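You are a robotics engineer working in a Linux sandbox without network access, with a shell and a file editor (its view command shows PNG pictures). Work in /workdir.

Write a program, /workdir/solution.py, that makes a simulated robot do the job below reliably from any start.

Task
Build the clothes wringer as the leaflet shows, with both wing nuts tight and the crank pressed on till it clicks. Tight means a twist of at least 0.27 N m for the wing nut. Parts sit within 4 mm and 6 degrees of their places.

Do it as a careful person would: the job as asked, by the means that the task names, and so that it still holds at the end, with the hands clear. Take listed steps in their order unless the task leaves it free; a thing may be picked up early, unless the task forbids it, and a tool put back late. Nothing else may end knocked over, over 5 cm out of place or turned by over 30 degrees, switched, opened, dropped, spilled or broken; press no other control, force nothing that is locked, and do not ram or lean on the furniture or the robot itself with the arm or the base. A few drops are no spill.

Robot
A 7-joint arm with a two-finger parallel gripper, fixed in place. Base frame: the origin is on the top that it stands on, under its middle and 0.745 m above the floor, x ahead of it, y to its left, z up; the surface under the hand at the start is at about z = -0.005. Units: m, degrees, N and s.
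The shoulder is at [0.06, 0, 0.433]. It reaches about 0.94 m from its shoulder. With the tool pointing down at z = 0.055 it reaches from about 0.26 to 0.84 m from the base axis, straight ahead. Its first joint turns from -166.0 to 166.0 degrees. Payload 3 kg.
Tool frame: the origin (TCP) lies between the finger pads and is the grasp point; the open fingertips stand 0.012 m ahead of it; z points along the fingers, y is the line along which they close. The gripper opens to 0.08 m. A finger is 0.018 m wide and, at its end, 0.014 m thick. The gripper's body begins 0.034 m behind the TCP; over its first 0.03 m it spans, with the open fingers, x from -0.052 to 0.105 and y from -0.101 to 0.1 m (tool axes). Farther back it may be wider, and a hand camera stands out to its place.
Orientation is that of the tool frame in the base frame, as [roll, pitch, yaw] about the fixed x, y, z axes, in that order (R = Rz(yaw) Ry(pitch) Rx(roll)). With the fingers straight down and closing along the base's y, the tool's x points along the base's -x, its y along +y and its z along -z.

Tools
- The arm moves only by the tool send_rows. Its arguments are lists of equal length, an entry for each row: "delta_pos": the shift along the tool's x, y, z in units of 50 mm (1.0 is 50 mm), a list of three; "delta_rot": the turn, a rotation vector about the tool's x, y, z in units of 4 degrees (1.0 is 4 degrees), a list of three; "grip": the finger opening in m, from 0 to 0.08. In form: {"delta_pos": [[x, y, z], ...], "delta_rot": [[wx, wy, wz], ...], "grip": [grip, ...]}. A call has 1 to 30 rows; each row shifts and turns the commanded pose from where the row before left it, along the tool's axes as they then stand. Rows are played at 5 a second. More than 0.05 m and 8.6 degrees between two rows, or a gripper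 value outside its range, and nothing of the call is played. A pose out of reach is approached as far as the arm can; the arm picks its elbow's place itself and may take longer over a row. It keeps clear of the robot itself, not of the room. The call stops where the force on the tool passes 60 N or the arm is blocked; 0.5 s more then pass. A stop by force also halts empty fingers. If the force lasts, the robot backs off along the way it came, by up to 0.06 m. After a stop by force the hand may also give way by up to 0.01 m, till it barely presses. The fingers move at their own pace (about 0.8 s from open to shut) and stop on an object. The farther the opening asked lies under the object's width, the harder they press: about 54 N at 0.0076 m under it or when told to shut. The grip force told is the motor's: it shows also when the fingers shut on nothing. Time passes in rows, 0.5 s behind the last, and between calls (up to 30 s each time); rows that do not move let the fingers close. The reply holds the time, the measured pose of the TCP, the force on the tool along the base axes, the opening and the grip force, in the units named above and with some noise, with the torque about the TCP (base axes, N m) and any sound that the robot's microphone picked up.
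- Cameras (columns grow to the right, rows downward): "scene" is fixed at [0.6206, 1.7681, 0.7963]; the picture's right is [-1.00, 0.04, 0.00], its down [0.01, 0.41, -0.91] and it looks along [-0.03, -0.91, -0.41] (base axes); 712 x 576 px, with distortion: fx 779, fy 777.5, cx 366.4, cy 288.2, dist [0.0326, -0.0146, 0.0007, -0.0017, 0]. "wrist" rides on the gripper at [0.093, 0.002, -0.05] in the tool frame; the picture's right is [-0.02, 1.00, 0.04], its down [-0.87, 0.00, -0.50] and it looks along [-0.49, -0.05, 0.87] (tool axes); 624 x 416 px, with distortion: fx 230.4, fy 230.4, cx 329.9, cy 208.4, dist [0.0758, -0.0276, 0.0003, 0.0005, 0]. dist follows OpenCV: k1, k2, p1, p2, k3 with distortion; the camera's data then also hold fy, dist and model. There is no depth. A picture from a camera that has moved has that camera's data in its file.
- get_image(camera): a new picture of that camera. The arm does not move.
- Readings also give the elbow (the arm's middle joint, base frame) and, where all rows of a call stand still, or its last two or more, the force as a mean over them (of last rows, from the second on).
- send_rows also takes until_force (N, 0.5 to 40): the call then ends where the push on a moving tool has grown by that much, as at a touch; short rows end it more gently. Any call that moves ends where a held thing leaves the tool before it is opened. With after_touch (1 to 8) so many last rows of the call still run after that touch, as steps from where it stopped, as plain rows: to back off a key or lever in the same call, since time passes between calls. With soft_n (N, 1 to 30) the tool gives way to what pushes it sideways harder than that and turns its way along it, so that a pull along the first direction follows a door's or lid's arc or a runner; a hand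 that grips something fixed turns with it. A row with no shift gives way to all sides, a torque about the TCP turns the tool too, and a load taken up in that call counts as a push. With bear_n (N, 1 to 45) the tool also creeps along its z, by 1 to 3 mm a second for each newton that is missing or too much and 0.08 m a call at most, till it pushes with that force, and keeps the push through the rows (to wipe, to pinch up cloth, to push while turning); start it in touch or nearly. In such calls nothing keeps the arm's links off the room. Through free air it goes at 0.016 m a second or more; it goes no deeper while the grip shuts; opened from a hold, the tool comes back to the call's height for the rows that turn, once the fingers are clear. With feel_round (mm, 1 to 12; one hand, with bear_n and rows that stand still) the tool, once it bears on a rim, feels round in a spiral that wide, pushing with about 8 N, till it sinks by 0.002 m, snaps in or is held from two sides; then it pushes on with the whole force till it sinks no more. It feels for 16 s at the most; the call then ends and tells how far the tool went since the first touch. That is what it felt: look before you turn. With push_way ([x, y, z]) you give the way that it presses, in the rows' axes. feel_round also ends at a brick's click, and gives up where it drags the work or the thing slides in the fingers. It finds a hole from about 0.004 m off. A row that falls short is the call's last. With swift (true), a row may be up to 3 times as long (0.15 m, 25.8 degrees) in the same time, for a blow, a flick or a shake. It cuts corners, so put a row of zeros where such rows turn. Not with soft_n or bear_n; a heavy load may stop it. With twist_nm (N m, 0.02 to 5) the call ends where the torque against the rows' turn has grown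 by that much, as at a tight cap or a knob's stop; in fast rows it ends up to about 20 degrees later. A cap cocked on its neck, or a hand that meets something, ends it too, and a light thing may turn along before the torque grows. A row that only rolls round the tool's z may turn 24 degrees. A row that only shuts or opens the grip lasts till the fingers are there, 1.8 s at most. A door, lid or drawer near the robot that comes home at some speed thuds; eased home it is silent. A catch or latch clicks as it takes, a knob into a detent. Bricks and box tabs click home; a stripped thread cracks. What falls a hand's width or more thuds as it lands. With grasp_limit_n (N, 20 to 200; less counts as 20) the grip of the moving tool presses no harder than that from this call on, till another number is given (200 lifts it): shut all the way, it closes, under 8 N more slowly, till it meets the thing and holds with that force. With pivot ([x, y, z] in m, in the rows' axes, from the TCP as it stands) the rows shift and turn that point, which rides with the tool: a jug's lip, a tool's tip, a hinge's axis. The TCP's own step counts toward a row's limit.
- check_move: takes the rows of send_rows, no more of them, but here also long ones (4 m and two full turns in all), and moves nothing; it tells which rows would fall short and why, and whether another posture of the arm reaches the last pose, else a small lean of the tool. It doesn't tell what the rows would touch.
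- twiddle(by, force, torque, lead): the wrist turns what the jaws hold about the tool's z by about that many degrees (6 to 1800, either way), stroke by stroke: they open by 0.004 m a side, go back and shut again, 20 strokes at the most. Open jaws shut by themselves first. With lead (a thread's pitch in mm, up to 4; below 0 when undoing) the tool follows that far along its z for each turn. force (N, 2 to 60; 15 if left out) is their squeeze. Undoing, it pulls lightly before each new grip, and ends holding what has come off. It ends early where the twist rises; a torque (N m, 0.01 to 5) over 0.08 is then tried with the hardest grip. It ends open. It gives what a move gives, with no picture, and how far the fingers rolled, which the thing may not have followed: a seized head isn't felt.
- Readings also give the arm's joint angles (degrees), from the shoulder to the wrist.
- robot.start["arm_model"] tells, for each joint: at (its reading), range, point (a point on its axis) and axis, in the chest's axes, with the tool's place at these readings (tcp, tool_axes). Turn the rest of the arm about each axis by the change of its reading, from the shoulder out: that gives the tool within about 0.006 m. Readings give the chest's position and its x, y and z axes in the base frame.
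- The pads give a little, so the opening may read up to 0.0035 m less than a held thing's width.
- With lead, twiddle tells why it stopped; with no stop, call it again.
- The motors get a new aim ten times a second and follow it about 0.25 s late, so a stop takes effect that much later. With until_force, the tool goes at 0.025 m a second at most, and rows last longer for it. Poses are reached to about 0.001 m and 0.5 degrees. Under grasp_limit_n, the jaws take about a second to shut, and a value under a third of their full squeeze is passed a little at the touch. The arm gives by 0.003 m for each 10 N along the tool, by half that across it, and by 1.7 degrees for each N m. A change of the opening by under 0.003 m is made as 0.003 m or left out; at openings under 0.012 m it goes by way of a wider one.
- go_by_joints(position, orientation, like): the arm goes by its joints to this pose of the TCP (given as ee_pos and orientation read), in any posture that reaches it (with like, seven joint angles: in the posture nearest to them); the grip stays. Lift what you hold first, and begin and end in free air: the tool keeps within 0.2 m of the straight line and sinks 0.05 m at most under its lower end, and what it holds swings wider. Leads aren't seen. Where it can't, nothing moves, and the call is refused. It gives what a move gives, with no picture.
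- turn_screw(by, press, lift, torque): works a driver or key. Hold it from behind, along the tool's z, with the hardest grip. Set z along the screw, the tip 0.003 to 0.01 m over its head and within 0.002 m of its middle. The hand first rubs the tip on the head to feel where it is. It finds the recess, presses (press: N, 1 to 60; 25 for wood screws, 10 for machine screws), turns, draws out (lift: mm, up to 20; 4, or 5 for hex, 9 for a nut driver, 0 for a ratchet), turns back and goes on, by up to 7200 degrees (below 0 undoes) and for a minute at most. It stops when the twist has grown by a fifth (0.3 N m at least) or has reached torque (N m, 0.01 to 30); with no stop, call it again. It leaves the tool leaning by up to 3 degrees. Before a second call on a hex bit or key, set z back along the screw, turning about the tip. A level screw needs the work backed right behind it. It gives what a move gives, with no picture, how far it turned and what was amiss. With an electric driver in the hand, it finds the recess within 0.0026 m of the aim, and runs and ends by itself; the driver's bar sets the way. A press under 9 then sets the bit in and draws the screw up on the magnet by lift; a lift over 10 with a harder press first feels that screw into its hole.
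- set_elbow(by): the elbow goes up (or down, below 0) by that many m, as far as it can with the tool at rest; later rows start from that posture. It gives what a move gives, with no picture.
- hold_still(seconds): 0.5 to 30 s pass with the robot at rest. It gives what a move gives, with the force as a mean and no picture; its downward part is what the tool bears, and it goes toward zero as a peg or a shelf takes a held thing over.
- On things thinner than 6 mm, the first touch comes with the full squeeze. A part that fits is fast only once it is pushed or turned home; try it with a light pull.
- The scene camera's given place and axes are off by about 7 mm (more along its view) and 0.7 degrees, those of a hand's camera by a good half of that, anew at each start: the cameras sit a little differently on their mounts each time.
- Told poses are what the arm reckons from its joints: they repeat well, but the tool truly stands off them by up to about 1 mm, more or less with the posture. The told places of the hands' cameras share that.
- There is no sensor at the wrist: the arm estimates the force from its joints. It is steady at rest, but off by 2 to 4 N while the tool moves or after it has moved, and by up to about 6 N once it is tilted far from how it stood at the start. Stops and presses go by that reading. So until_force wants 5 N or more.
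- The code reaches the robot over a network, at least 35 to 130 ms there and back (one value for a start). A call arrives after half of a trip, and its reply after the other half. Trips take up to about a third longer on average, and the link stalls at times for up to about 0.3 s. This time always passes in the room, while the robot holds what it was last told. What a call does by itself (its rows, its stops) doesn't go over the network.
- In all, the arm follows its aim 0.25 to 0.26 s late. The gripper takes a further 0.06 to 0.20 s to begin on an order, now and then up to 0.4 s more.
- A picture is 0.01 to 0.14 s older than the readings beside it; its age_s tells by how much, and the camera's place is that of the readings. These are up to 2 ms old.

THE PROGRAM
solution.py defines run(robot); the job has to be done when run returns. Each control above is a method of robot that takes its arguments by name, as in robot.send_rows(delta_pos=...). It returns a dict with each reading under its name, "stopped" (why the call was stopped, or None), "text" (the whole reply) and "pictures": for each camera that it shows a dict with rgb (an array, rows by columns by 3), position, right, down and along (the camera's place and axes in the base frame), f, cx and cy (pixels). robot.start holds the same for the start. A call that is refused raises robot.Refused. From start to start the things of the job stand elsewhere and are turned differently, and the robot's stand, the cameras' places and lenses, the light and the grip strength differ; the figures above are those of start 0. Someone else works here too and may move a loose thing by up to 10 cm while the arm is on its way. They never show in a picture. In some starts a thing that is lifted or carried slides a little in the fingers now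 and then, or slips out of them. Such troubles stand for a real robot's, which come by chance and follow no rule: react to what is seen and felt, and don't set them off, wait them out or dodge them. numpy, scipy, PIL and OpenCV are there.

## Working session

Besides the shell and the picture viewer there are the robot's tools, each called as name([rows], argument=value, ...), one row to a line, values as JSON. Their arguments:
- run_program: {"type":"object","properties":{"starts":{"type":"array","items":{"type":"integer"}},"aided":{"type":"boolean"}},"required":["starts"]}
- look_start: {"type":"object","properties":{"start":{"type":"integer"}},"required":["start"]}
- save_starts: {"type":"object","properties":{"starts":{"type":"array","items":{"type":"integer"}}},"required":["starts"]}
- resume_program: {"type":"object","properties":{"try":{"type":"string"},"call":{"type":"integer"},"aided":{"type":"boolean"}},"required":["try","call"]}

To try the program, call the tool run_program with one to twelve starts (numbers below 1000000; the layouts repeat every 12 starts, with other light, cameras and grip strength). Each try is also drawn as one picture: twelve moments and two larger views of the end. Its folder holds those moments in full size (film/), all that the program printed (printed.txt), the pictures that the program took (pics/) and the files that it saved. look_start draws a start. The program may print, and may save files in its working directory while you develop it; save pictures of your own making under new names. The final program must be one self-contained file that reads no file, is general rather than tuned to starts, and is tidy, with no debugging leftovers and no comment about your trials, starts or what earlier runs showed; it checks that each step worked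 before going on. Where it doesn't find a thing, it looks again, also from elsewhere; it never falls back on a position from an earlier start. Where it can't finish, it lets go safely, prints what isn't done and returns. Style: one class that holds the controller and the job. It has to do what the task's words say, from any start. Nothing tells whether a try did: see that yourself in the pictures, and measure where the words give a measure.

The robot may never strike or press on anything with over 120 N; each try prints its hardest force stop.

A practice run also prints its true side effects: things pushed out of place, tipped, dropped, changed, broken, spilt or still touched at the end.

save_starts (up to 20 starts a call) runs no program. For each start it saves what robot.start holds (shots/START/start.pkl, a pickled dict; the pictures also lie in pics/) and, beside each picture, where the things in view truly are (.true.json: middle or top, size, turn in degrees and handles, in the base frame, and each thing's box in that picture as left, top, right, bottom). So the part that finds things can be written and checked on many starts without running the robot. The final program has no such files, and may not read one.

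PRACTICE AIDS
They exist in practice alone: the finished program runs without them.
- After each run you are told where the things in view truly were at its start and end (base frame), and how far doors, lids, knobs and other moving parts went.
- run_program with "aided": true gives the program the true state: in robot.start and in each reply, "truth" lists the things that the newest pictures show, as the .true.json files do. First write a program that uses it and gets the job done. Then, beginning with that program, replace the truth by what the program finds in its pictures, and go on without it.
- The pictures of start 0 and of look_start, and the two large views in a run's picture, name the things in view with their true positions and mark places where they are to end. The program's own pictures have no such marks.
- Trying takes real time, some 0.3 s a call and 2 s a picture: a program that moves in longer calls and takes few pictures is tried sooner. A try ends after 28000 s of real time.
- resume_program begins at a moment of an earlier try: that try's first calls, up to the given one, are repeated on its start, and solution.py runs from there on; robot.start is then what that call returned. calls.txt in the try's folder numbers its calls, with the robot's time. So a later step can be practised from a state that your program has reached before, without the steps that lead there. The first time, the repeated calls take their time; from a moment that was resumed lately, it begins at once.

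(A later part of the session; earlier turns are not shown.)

run_program(starts=[24,25,26,27,28,29,30,31,32,33,34,35], aided=true)

```text
start 24: the program ran to its end; ended at 1376 s after 702 calls; force stops 0; side effects: none; picture: runs/025_start24/film.png
truly, at the start (base frame, m): drip pan middle [0.707, 0.144, 0.015], turned 120.0 degrees; drive roller middle [0.678, -0.04, 0.027], turned -55.0 degrees; top roller middle [0.73, -0.097, 0.027], turned -55.0 degrees; top bar middle [0.868, -0.186, 0.017], turned 43.0 degrees; feed shelf middle [0.58, 0.323, 0.016], turned -60.0 degrees; bearing fork middle [0.291, 0.291, 0.035], turned -57.0 degrees; pressure block middle [0.302, 0.205, 0.011], turned 31.0 degrees; coil spring middle [0.249, 0.446, 0.005], turned 77.0 degrees; cloth guide middle [0.535, 0.442, 0.016], turned 93.0 degrees; steel washer middle [0.375, 0.459, 0.014], turned -73.0 degrees; bearing fork middle [0.237, 0.334, 0.035], turned -123.0 degrees; pressure block middle [0.353, 0.33, 0.017], turned 44.0 degrees; coil spring middle [0.303, 0.425, 0.015], turned -110.0 degrees; cloth guide middle [0.415, 0.338, 0.016], turned 105.0 degrees; steel washer middle [0.439, 0.496, 0.014], turned -51.0 degrees; wringer crank middle [0.538, 0.262, 0.014], turned -54.0 degrees
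truly, at the end (base frame, m): drip pan middle [0.519, 0.088, 0.026], turned -55.0 degrees; drive roller middle [0.514, 0.095, 0.064], turned 35.0 degrees; top roller middle [0.519, 0.087, 0.101], turned 35.0 degrees; top bar middle [0.519, 0.089, 0.158], turned 125.0 degrees; feed shelf middle [0.562, 0.118, 0.074], turned -55.0 degrees; bearing fork middle [0.46, 0.172, 0.077], turned 125.0 degrees; pressure block middle [0.578, 0.003, 0.12], turned -55.0 degrees; coil spring middle [0.46, 0.172, 0.133], turned 59.0 degrees; cloth guide middle [0.524, 0.174, 0.09], turned 90.0 degrees; steel washer middle [0.561, -0.007, 0.157], turned 10.0 degrees; bearing fork middle [0.578, 0.003, 0.077], turned 125.0 degrees; pressure block middle [0.46, 0.172, 0.12], turned -55.0 degrees; cloth guide middle [0.6, 0.064, 0.09], turned 79.0 degrees; steel washer middle [0.477, 0.186, 0.157], turned -138.0 degrees; wringer crank middle [0.432, 0.214, 0.046], turned 34.0 degrees; wing nut middle [0.561, -0.008, 0.169], turned 137.0 degrees

start 25: the program ran to its end; ended at 1154 s after 616 calls; force stops 0; side effects: none; picture: runs/025_start25/film.png
truly, at the start (base frame, m): drip pan middle [0.791, 0.096, 0.017], turned 123.0 degrees; drive roller middle [0.809, -0.142, 0.029], turned -49.0 degrees; top roller middle [0.753, -0.093, 0.029], turned -49.0 degrees; top bar middle [0.884, -0.198, 0.028], turned -148.0 degrees; feed shelf middle [0.609, 0.25, 0.019], turned -68.0 degrees; bearing fork middle [0.351, 0.233, 0.036], turned -90.0 degrees; pressure block middle [0.437, 0.164, 0.019], turned 44.0 degrees; coil spring middle [0.346, 0.379, 0.008], turned 106.0 degrees; cloth guide middle [0.483, 0.279, 0.018], turned 167.0 degrees; steel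 washer middle [0.41, 0.352, 0.016], turned 131.0 degrees; bearing fork middle [0.57, 0.385, 0.027], turned 77.0 degrees; pressure block middle [0.46, 0.231, 0.019], turned 0.0 degrees; coil spring middle [0.326, 0.418, 0.008], turned 64.0 degrees; cloth guide middle [0.641, 0.315, 0.007], turned -51.0 degrees; steel washer middle [0.461, 0.401, 0.016], turned -35.0 degrees; wringer crank middle [0.566, 0.184, 0.016], turned 18.0 degrees
truly, at the end (base frame, m): drip pan middle [0.586, 0.013, 0.028], turned -49.0 degrees; drive roller middle [0.58, 0.019, 0.064], turned 41.0 degrees; top roller middle [0.586, 0.013, 0.101], turned 41.0 degrees; top bar middle [0.586, 0.013, 0.156], turned -49.0 degrees; feed shelf middle [0.624, 0.046, 0.074], turned -49.0 degrees; bearing fork middle [0.651, -0.062, 0.077], turned -49.0 degrees; pressure block middle [0.651, -0.062, 0.119], turned 131.0 degrees; coil spring middle [0.652, -0.062, 0.131], turned 88.0 degrees; cloth guide middle [0.581, 0.095, 0.089], turned 174.0 degrees; steel washer middle [0.636, -0.075, 0.155], turned 35.0 degrees; bearing fork middle [0.52, 0.088, 0.077], turned -49.0 degrees; pressure block middle [0.519, 0.089, 0.119], turned -49.0 degrees; coil spring middle [0.519, 0.088, 0.131], turned 64.0 degrees; cloth guide middle [0.666, -0.002, 0.089], turned -11.0 degrees; steel washer middle [0.535, 0.102, 0.155], turned 65.0 degrees; wringer crank middle [0.488, 0.124, 0.047], turned 39.0 degrees

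start 26: the program ran to its end; ended at 1597 s after 858 calls; force stops 1, the hardest at 138 N; side effects: none; picture: runs/025_start26/film.png
truly, at the start (base frame, m): drip pan middle [0.697, 0.041, 0.012], turned -57.0 degrees; drive roller middle [0.723, -0.204, 0.024], turned -57.0 degrees; top roller middle [0.673, -0.144, 0.024], turned -57.0 degrees; top bar middle [0.782, -0.35, 0.012], turned 33.0 degrees; feed shelf middle [0.583, 0.218, 0.013], turned -57.0 degrees; bearing fork middle [0.453, 0.283, 0.032], turned 17.0 degrees; pressure block middle [0.392, 0.217, 0.014], turned 90.0 degrees; coil spring middle [0.342, 0.333, 0.012], turned -67.0 degrees; cloth guide middle [0.44, 0.184, 0.013], turned -38.0 degrees; steel washer middle [0.383, 0.368, 0.01], turned -39.0 degrees; bearing fork middle [0.218, 0.208, 0.003], turned 82.0 degrees; pressure block middle [0.308, 0.199, 0.014], turned 63.0 degrees; coil spring middle [0.283, 0.316, 0.012], turned -168.0 degrees; cloth guide middle [0.532, 0.359, 0.013], turned -2.0 degrees; steel washer middle [0.45, 0.412, 0.01], turned 147.0 degrees; wringer crank middle [0.633, 0.269, 0.006], turned 114.0 degrees
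truly, at the end (base frame, m): drip pan middle [0.516, -0.008, 0.023], turned -58.0 degrees; drive roller middle [0.512, -0.002, 0.061], turned 33.0 degrees; top roller middle [0.518, -0.01, 0.099], turned -147.0 degrees; top bar middle [0.516, -0.007, 0.157], turned 123.0 degrees; feed shelf middle [0.561, 0.02, 0.071], turned -57.0 degrees; bearing fork middle [0.461, 0.079, 0.074], turned 123.0 degrees; pressure block middle [0.461, 0.079, 0.117], turned 122.0 degrees; coil spring middle [0.46, 0.079, 0.131], turned -80.0 degrees; cloth guide middle [0.524, 0.078, 0.087], turned -52.0 degrees; bearing fork middle [0.573, -0.097, 0.074], turned 123.0 degrees; pressure block middle [0.573, -0.096, 0.117], turned 123.0 degrees; cloth guide middle [0.597, -0.037, 0.087], turned -64.0 degrees; steel washer middle [0.478, 0.091, 0.155], turned -126.0 degrees; wringer crank middle [0.433, 0.121, 0.043], turned -146.0 degrees; wing nut middle [0.478, 0.091, 0.167], turned 95.0 degrees; wing nut middle [0.555, -0.108, 0.167], turned -78.0 degrees

start 27: the program ran to its end; ended at 1338 s after 681 calls; force stops 0; side effects: none; picture: runs/025_start27/film.png
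truly, at the start (base frame, m): drip pan middle [0.624, 0.22, 0.011], turned -44.0 degrees; drive roller middle [0.71, -0.005, 0.024], turned 137.0 degrees; top roller middle [0.647, 0.04, 0.024], turned 137.0 degrees; top bar middle [0.868, -0.047, 0.015], turned -124.0 degrees; feed shelf middle [0.469, 0.383, 0.013], turned -32.0 degrees; bearing fork middle [0.328, 0.325, 0.031], turned 83.0 degrees; pressure block middle [0.227, 0.255, 0.013], turned 176.0 degrees; coil spring middle [0.179, 0.47, 0.001], turned -172.0 degrees; cloth guide middle [0.151, 0.297, 0.012], turned -6.0 degrees; steel washer middle [0.24, 0.461, 0.01], turned -51.0 degrees; bearing fork middle [0.303, 0.265, 0.031], turned -58.0 degrees; pressure block middle [0.368, 0.376, 0.013], turned 48.0 degrees; coil spring middle [0.131, 0.454, 0.001], turned 1.0 degrees; cloth guide middle [0.166, 0.341, 0.012], turned 123.0 degrees; steel washer middle [0.296, 0.52, 0.01], turned -59.0 degrees; wringer crank middle [0.464, 0.293, 0.01], turned 54.0 degrees
truly, at the end (base frame, m): drip pan middle [0.461, 0.133, 0.023], turned -42.0 degrees; drive roller middle [0.456, 0.139, 0.06], turned 48.0 degrees; top roller middle [0.461, 0.132, 0.098], turned 48.0 degrees; top bar middle [0.461, 0.132, 0.156], turned -43.0 degrees; feed shelf middle [0.497, 0.171, 0.07], turned -43.0 degrees; bearing fork middle [0.385, 0.203, 0.074], turned -42.0 degrees; cloth guide middle [0.448, 0.217, 0.086], turned -35.0 degrees; steel washer middle [0.524, 0.047, 0.154], turned -155.0 degrees; bearing fork middle [0.539, 0.062, 0.074], turned 137.0 degrees; pressure block middle [0.385, 0.203, 0.117], turned -42.0 degrees; cloth guide middle [0.547, 0.126, 0.086], turned 53.0 degrees; steel washer middle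 [0.4, 0.219, 0.154], turned -93.0 degrees; wringer crank middle [0.348, 0.237, 0.042], turned -132.0 degrees; wing nut middle [0.523, 0.046, 0.166], turned -105.0 degrees; wing nut middle [0.399, 0.219, 0.166], turned 77.0 degrees; wringer frame middle [0.471, 0.143, 0.085], turned 137.0 degrees

start 28: the program ran to its end; ended at 1281 s after 681 calls; force stops 0; side effects: none; picture: runs/025_start28/film.png
truly, at the start (base frame, m): drip pan middle [0.624, 0.358, 0.011], turned -34.0 degrees; drive roller middle [0.744, 0.156, 0.024], turned -35.0 degrees; top roller middle [0.673, 0.193, 0.024], turned -35.0 degrees; top bar middle [0.866, 0.082, 0.017], turned 63.0 degrees; feed shelf middle [0.424, 0.504, 0.013], turned 148.0 degrees; bearing fork middle [0.19, 0.342, 0.032], turned -45.0 degrees; pressure block middle [0.313, 0.453, 0.013], turned 85.0 degrees; coil spring middle [0.125, 0.531, 0.001], turned 87.0 degrees; cloth guide middle [0.328, 0.509, 0.012], turned 125.0 degrees; steel washer middle [0.203, 0.573, 0.01], turned 146.0 degrees; bearing fork middle [0.201, 0.417, 0.032], turned 38.0 degrees; pressure block middle [0.374, 0.608, 0.013], turned -74.0 degrees; coil spring middle [0.174, 0.527, 0.011], turned -114.0 degrees; cloth guide middle [0.241, 0.392, 0.012], turned 71.0 degrees; steel washer middle [0.249, 0.642, 0.01], turned 143.0 degrees; wringer crank middle [0.388, 0.459, 0.034], turned 145.0 degrees
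truly, at the end (base frame, m): drip pan middle [0.472, 0.263, 0.023], turned -35.0 degrees; drive roller middle [0.465, 0.265, 0.062], turned 55.0 degrees; top roller middle [0.472, 0.261, 0.101], turned 55.0 degrees; top bar middle [0.471, 0.261, 0.16], turned 145.0 degrees; feed shelf middle [0.502, 0.306, 0.072], turned 145.0 degrees; bearing fork middle [0.559, 0.2, 0.076], turned -35.0 degrees; pressure block middle [0.559, 0.199, 0.12], turned -35.0 degrees; coil spring middle [0.56, 0.199, 0.134], turned -9.0 degrees; cloth guide middle [0.56, 0.266, 0.089], turned 93.0 degrees; steel washer middle [0.396, 0.34, 0.159], turned 48.0 degrees; bearing fork middle [0.384, 0.323, 0.076], turned 145.0 degrees; pressure block middle [0.383, 0.323, 0.12], turned 145.0 degrees; coil spring middle [0.383, 0.323, 0.134], turned 119.0 degrees; cloth guide middle [0.446, 0.346, 0.089], turned 66.0 degrees; steel washer middle [0.547, 0.181, 0.159], turned 59.0 degrees; wringer crank middle [0.342, 0.352, 0.043], turned 55.0 degrees

start 29: the program ran to its end; ended at 1152 s after 590 calls; force stops 0; side effects: none; picture: runs/025_start29/film.png
truly, at the start (base frame, m): drip pan middle [0.746, 0.126, 0.016], turned -56.0 degrees; drive roller middle [0.788, -0.122, 0.028], turned -52.0 degrees; top roller middle [0.734, -0.067, 0.028], turned 128.0 degrees; top bar middle [0.805, -0.209, 0.027], turned 47.0 degrees; feed shelf middle [0.618, 0.288, 0.017], turned 144.0 degrees; bearing fork middle [0.497, 0.283, 0.035], turned 16.0 degrees; pressure block middle [0.405, 0.2, 0.018], turned 76.0 degrees; coil spring middle [0.305, 0.45, 0.007], turned 22.0 degrees; cloth guide middle [0.498, 0.374, 0.017], turned 35.0 degrees; steel washer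 middle [0.418, 0.404, 0.015], turned 113.0 degrees; bearing fork middle [0.417, 0.319, 0.035], turned -66.0 degrees; pressure block middle [0.576, 0.386, 0.018], turned 170.0 degrees; coil spring middle [0.333, 0.408, 0.007], turned -94.0 degrees; cloth guide middle [0.332, 0.23, 0.017], turned 146.0 degrees; steel washer middle [0.474, 0.453, 0.015], turned -47.0 degrees; wringer crank middle [0.595, 0.225, 0.015], turned 151.0 degrees
truly, at the end (base frame, m): drip pan middle [0.572, 0.048, 0.027], turned 128.0 degrees; drive roller middle [0.568, 0.054, 0.064], turned 38.0 degrees; top roller middle [0.572, 0.046, 0.101], turned -142.0 degrees; top bar middle [0.572, 0.048, 0.157], turned 128.0 degrees; feed shelf middle [0.612, 0.08, 0.074], turned 128.0 degrees; bearing fork middle [0.509, 0.128, 0.077], turned 128.0 degrees; pressure block middle [0.634, -0.032, 0.119], turned 128.0 degrees; coil spring middle [0.508, 0.128, 0.132], turned -7.0 degrees; cloth guide middle [0.652, 0.029, 0.089], turned 39.0 degrees; steel washer middle [0.618, -0.044, 0.155], turned -154.0 degrees; bearing fork middle [0.634, -0.032, 0.077], turned -52.0 degrees; pressure block middle [0.509, 0.128, 0.119], turned 128.0 degrees; cloth guide middle [0.571, 0.132, 0.089], turned 150.0 degrees; steel washer middle [0.524, 0.141, 0.155], turned 47.0 degrees; wringer crank middle [0.48, 0.166, 0.046], turned 38.0 degrees; wing nut middle [0.617, -0.044, 0.167], turned -162.0 degrees

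start 30: the program ran to its end; ended at 1364 s after 726 calls; force stops 0; side effects: none; picture: runs/025_start30/film.png
truly, at the start (base frame, m): drip pan middle [0.614, 0.277, 0.019], turned -30.0 degrees; drive roller middle [0.741, 0.07, 0.032], turned -33.0 degrees; top roller middle [0.671, 0.105, 0.032], turned -33.0 degrees; top bar middle [0.821, -0.038, 0.029], turned -105.0 degrees; feed shelf middle [0.421, 0.393, 0.021], turned -32.0 degrees; bearing fork middle [0.272, 0.286, 0.039], turned 98.0 degrees; pressure block middle [0.332, 0.557, 0.016], turned 179.0 degrees; coil spring middle [0.127, 0.451, 0.009], turned 1.0 degrees; cloth guide middle [0.205, 0.344, 0.02], turned 125.0 degrees; steel washer middle [0.203, 0.466, 0.018], turned -11.0 degrees; bearing fork middle [0.3, 0.332, 0.039], turned 71.0 degrees; pressure block middle [0.204, 0.238, 0.021], turned -110.0 degrees; coil spring middle [0.067, 0.343, 0.009], turned 157.0 degrees; cloth guide middle [0.29, 0.478, 0.02], turned 31.0 degrees; steel washer middle [0.241, 0.529, 0.018], turned 147.0 degrees; wringer crank middle [0.178, 0.545, 0.013], turned -170.0 degrees
truly, at the end (base frame, m): drip pan middle [0.471, 0.167, 0.031], turned -34.0 degrees; drive roller middle [0.465, 0.17, 0.069], turned 57.0 degrees; top roller middle [0.473, 0.166, 0.108], turned -123.0 degrees; top bar middle [0.471, 0.167, 0.166], turned -33.0 degrees; feed shelf middle [0.5, 0.212, 0.079], turned -34.0 degrees; bearing fork middle [0.559, 0.109, 0.082], turned 147.0 degrees; pressure block middle [0.383, 0.225, 0.126], turned 147.0 degrees; coil spring middle [0.383, 0.224, 0.14], turned -30.0 degrees; cloth guide middle [0.558, 0.174, 0.095], turned 123.0 degrees;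 steel washer middle [0.547, 0.091, 0.164], turned -95.0 degrees; bearing fork middle [0.383, 0.225, 0.082], turned 147.0 degrees; pressure block middle [0.559, 0.109, 0.126], turned 146.0 degrees; coil spring middle [0.559, 0.109, 0.14], turned 75.0 degrees; cloth guide middle [0.444, 0.249, 0.095], turned 20.0 degrees; steel washer middle [0.395, 0.244, 0.164], turned 126.0 degrees; wringer crank middle [0.341, 0.252, 0.051], turned 56.0 degrees

start 31: the program ran to its end; ended at 1379 s after 760 calls; force stops 0; side effects: none; picture: runs/025_start31/film.png
truly, at the start (base frame, m): drip pan middle [0.501, -0.464, 0.017], turned -94.0 degrees; drive roller middle [0.365, -0.639, 0.029], turned 81.0 degrees; top roller middle [0.368, -0.564, 0.029], turned 81.0 degrees; top bar middle [0.279, -0.807, 0.018], turned 40.0 degrees; feed shelf middle [0.526, -0.255, 0.019], turned -98.0 degrees; bearing fork middle [0.253, -0.09, 0.01], turned 92.0 degrees; pressure block middle [0.438, -0.126, 0.019], turned 131.0 degrees; coil spring middle [0.399, 0.035, 0.008], turned -90.0 degrees; cloth guide middle [0.295, -0.139, 0.018], turned 64.0 degrees; steel washer middle [0.491, -0.02, 0.016], turned -113.0 degrees; bearing fork middle [0.33, -0.135, 0.037], turned 111.0 degrees; pressure block middle [0.43, -0.051, 0.019], turned -6.0 degrees; coil spring middle [0.479, 0.057, 0.008], turned -19.0 degrees; cloth guide middle [0.373, 0.013, 0.018], turned -91.0 degrees; steel washer middle [0.562, -0.031, 0.016], turned 75.0 degrees; wringer crank middle [0.604, -0.245, 0.012], turned 80.0 degrees
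truly, at the end (base frame, m): drip pan middle [0.345, -0.368, 0.029], turned -99.0 degrees; drive roller middle [0.346, -0.36, 0.065], turned -9.0 degrees; top roller middle [0.343, -0.367, 0.101], turned -9.0 degrees; top bar middle [0.344, -0.368, 0.156], turned -99.0 degrees; feed shelf middle [0.394, -0.376, 0.074], turned -99.0 degrees; bearing fork middle [0.328, -0.466, 0.077], turned -99.0 degrees; pressure block middle [0.36, -0.269, 0.119], turned 81.0 degrees; coil spring middle [0.327, -0.466, 0.132], turned -113.0 degrees; cloth guide middle [0.384, -0.439, 0.089], turned 40.0 degrees; steel washer middle [0.308, -0.463, 0.155], turned 158.0 degrees; bearing fork middle [0.359, -0.27, 0.077], turned 81.0 degrees; pressure block middle [0.328, -0.466, 0.119], turned 81.0 degrees; coil spring middle [0.36, -0.269, 0.132], turned -23.0 degrees; cloth guide middle [0.404, -0.312, 0.089], turned -105.0 degrees; steel washer middle [0.38, -0.272, 0.155], turned 41.0 degrees; wringer crank middle [0.368, -0.222, 0.047], turned -9.0 degrees

start 32: the program ran to its end; ended at 1364 s after 716 calls; force stops 0; side effects: none; picture: runs/025_start32/film.png
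truly, at the start (base frame, m): drip pan middle [0.71, 0.178, 0.014], turned 134.0 degrees; drive roller middle [0.755, -0.067, 0.026], turned 130.0 degrees; top roller middle [0.699, -0.015, 0.026], turned 130.0 degrees; top bar middle [0.901, -0.091, 0.022], turned 25.0 degrees; feed shelf middle [0.587, 0.323, 0.015], turned 129.0 degrees; bearing fork middle [0.284, 0.328, 0.033], turned -8.0 degrees; pressure block middle [0.322, 0.22, 0.015], turned -176.0 degrees; coil spring middle [0.327, 0.418, 0.014], turned -29.0 degrees; cloth guide middle [0.567, 0.42, 0.005], turned 69.0 degrees; steel washer middle [0.364, 0.445, 0.012], turned 130.0 degrees; bearing fork middle [0.383, 0.259, 0.033], turned 106.0 degrees; pressure block middle [0.444, 0.339, 0.015], turned 156.0 degrees; coil spring middle [0.266, 0.469, 0.004], turned 166.0 degrees; cloth guide middle [0.432, 0.444, 0.015], turned -35.0 degrees; steel washer middle [0.417, 0.493, 0.012], turned -40.0 degrees; wringer crank middle [0.506, 0.298, 0.035], turned 130.0 degrees
truly, at the end (base frame, m): drip pan middle [0.531, 0.097, 0.025], turned 130.0 degrees; drive roller middle [0.526, 0.103, 0.061], turned 40.0 degrees; top roller middle [0.532, 0.098, 0.098], turned -140.0 degrees; top bar middle [0.532, 0.097, 0.154], turned 130.0 degrees; feed shelf middle [0.561, 0.114, 0.031], turned 130.0 degrees; bearing fork middle [0.467, 0.175, 0.074], turned 130.0 degrees; pressure block middle [0.597, 0.019, 0.116], turned 130.0 degrees; cloth guide middle [0.567, 0.42, 0.005], turned 69.0 degrees; pressure block middle [0.467, 0.175, 0.116], turned 130.0 degrees; coil spring middle [0.468, 0.176, 0.129], turned 143.0 degrees; cloth guide middle [0.432, 0.444, 0.015], turned -35.0 degrees; steel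 washer middle [0.483, 0.189, 0.153], turned 53.0 degrees; wringer crank middle [0.505, 0.298, 0.035], turned 130.0 degrees; wing nut middle [0.483, 0.188, 0.165], turned -72.0 degrees; grey work board middle [0.579, 0.136, 0.008], turned 130.0 degrees; wringer frame middle [0.543, 0.106, 0.086], turned 130.0 degrees
            ^^^^^^^^^^^^^^^^^^^^^^^^^^^^^^^^^^^^^^^^^^^^^^^^^^^^^^^^^^^^^^^^^^^^^^^^^^^^
                                   grip=[float(self.grip)] * len(rows), **options))
                                   ^^^^^^^^^^^^^^^^^^^^^^^^^^^^^^^^^^^^^^^^^^^^^^^
  File "solution.py", line 1845, in call
    if self.calls - _LAST[0] > _LAST[1]: _LAST[0] = 10**9; raise RuntimeError('step cap')
                                                           ^^^^^^^^^^^^^^^^^^^^^^^^^^^^^^
RuntimeError: step cap

start 33: the program ran to its end; ended at 1202 s after 643 calls; force stops 1, the hardest at 60 N; side effects: none; picture: runs/025_start33/film.png
truly, at the start (base frame, m): drip pan middle [0.636, 0.405, 0.02], turned -33.0 degrees; drive roller middle [0.759, 0.176, 0.033], turned -33.0 degrees; top roller middle [0.686, 0.211, 0.033], turned 147.0 degrees; top bar middle [0.877, 0.068, 0.024], turned -69.0 degrees; feed shelf middle [0.446, 0.498, 0.022], turned -36.0 degrees; bearing fork middle [0.279, 0.471, 0.04], turned 154.0 degrees; pressure block middle [0.335, 0.427, 0.022], turned -93.0 degrees; coil spring middle [0.151, 0.484, 0.02], turned 63.0 degrees; cloth guide middle [0.355, 0.654, 0.011], turned 150.0 degrees; steel washer middle [0.211, 0.56, 0.019], turned 147.0 degrees; bearing fork middle [0.121, 0.403, 0.04], turned -83.0 degrees; pressure block middle [0.227, 0.365, 0.022], turned -29.0 degrees; coil spring middle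 [0.163, 0.513, 0.02], turned -41.0 degrees; cloth guide middle [0.293, 0.365, 0.021], turned -175.0 degrees; steel washer middle [0.248, 0.624, 0.019], turned 169.0 degrees; wringer crank middle [0.398, 0.459, 0.042], turned 147.0 degrees
truly, at the end (base frame, m): drip pan middle [0.487, 0.269, 0.032], turned -33.0 degrees; drive roller middle [0.481, 0.272, 0.07], turned 58.0 degrees; top roller middle [0.487, 0.267, 0.108], turned -123.0 degrees; top bar middle [0.488, 0.268, 0.166], turned -33.0 degrees; feed shelf middle [0.516, 0.313, 0.08], turned -33.0 degrees; bearing fork middle [0.399, 0.324, 0.083], turned -33.0 degrees; pressure block middle [0.399, 0.324, 0.127], turned -32.0 degrees; cloth guide middle [0.574, 0.276, 0.096], turned 19.0 degrees; steel washer middle [0.564, 0.193, 0.165], turned 69.0 degrees; bearing fork middle [0.576, 0.211, 0.083], turned -33.0 degrees; pressure block middle [0.576, 0.211, 0.127], turned -32.0 degrees; cloth guide middle [0.459, 0.35, 0.096], turned 145.0 degrees; steel washer middle [0.41, 0.342, 0.165], turned 80.0 degrees; wringer crank middle [0.357, 0.351, 0.051], turned 57.0 degrees; wing nut middle [0.41, 0.343, 0.177], turned 153.0 degrees; wing nut middle [0.564, 0.193, 0.177], turned -24.0 degrees

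start 34: the program ran to its end; ended at 68 s after 27 calls; force stops 0; side effects: none; picture: runs/025_start34/film.png
truly, at the start (base frame, m): drip pan middle [0.685, 0.152, 0.014], turned -45.0 degrees; drive roller middle [0.748, -0.07, 0.026], turned -47.0 degrees; top roller middle [0.69, -0.021, 0.026], turned -47.0 degrees; top bar middle [0.834, -0.2, 0.019], turned 167.0 degrees; feed shelf middle [0.54, 0.324, 0.015], turned -47.0 degrees; bearing fork middle [0.465, 0.44, 0.033], turned 76.0 degrees; pressure block middle [0.37, 0.404, 0.015], turned -70.0 degrees; coil spring middle [0.148, 0.377, 0.004], turned 17.0 degrees; cloth guide middle [0.423, 0.387, 0.014], turned 53.0 degrees; steel washer middle [0.33, 0.425, 0.012], turned 133.0 degrees; bearing fork middle [0.211, 0.285, 0.033], turned -50.0 degrees; pressure block middle [0.317, 0.301, 0.015], turned -151.0 degrees; coil spring middle [0.243, 0.468, 0.004], turned -148.0 degrees; cloth guide middle [0.402, 0.321, 0.014], turned 97.0 degrees; steel washer middle [0.38, 0.473, 0.012], turned 153.0 degrees; wringer crank middle [0.487, 0.253, 0.012], turned 60.0 degrees
truly, at the end (base frame, m): drip pan middle [0.791, 0.174, 0.006], turned -120.0 degrees; drive roller middle [0.748, -0.071, 0.026], turned -47.0 degrees; top roller middle [0.69, -0.021, 0.026], turned -47.0 degrees; top bar middle [0.834, -0.2, 0.019], turned 167.0 degrees; feed shelf middle [0.54, 0.323, 0.015], turned -47.0 degrees; bearing fork middle [0.465, 0.44, 0.033], turned 76.0 degrees; pressure block middle [0.37, 0.403, 0.015], turned -70.0 degrees; coil spring middle [0.148, 0.377, 0.004], turned 17.0 degrees; cloth guide middle [0.423, 0.387, 0.014], turned 53.0 degrees; steel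 washer middle [0.33, 0.425, 0.012], turned 133.0 degrees; bearing fork middle [0.211, 0.285, 0.033], turned -50.0 degrees; pressure block middle [0.317, 0.301, 0.015], turned -151.0 degrees; coil spring middle [0.243, 0.468, 0.004], turned -148.0 degrees; cloth guide middle [0.402, 0.321, 0.014], turned 97.0 degrees; steel washer middle [0.381, 0.473, 0.012], turned 153.0 degrees; wringer crank middle [0.487, 0.253, 0.012], turned 60.0 degrees

start 35: the program ran to its end; ended at 825 s after 426 calls; force stops 0; side effects: none; picture: runs/025_start35/film.png
truly, at the start (base frame, m): drip pan middle [0.691, 0.351, 0.017], turned -18.0 degrees; drive roller middle [0.796, 0.12, 0.029], turned -35.0 degrees; top roller middle [0.728, 0.155, 0.029], turned -35.0 degrees; top bar middle [0.887, 0.004, 0.021], turned -133.0 degrees; feed shelf middle [0.504, 0.447, 0.019], turned -40.0 degrees; bearing fork middle [0.322, 0.477, 0.037], turned 162.0 degrees; pressure block middle [0.201, 0.309, 0.013], turned -90.0 degrees; coil spring middle [0.223, 0.502, 0.008], turned 10.0 degrees; cloth guide middle [0.337, 0.313, 0.018], turned 137.0 degrees; steel washer middle [0.285, 0.513, 0.016], turned 156.0 degrees; bearing fork middle [0.358, 0.402, 0.037], turned -73.0 degrees; pressure block middle [0.45, 0.576, 0.01], turned -88.0 degrees; coil spring middle [0.187, 0.523, 0.008], turned -81.0 degrees; cloth guide middle [0.388, 0.449, 0.018], turned 70.0 degrees; steel washer middle [0.324, 0.577, 0.016], turned 151.0 degrees; wringer crank middle [0.555, 0.484, 0.014], turned -26.0 degrees
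truly, at the end (base frame, m): drip pan middle [0.537, 0.221, 0.028], turned 145.0 degrees; drive roller middle [0.53, 0.225, 0.065], turned 55.0 degrees; top roller middle [0.537, 0.219, 0.102], turned 55.0 degrees; top bar middle [0.887, 0.004, 0.021], turned -133.0 degrees; feed shelf middle [0.504, 0.447, 0.019], turned -40.0 degrees; bearing fork middle [0.454, 0.277, 0.078], turned -35.0 degrees; pressure block middle [0.62, 0.162, 0.12], turned -35.0 degrees; coil spring middle [0.423, 0.448, 0.014], turned 140.0 degrees; cloth guide middle [0.337, 0.313, 0.018], turned 137.0 degrees; steel washer middle [0.285, 0.513, 0.016], turned 156.0 degrees; bearing fork middle [0.621, 0.162, 0.078], turned -35.0 degrees; pressure block middle [0.454, 0.278, 0.12], turned 145.0 degrees; coil spring middle [0.454, 0.279, 0.134], turned 138.0 degrees; cloth guide middle [0.388, 0.449, 0.018], turned 70.0 degrees; steel washer middle [0.324, 0.577, 0.016], turned 151.0 degrees; wringer crank middle [0.555, 0.484, 0.014], turned -26.0 degrees
() for stance in stances if self.travel(self.stance(*stance))]
            ~~~~~~~~~~~~^^
  File "solution.py", line 921, in picture
    picture = self.robot.get_image(camera="wrist")["pictures"]["wrist"]
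              ~~~~~~~~~~~~~~~~~~~~^^^^^^^^^^^^^^^^
  File "solution.py", line 1845, in call
    if self.calls - _LAST[0] > _LAST[1]: _LAST[0] = 10**9; raise RuntimeError('step cap')
                                                           ^^^^^^^^^^^^^^^^^^^^^^^^^^^^^^
RuntimeError: step cap
```

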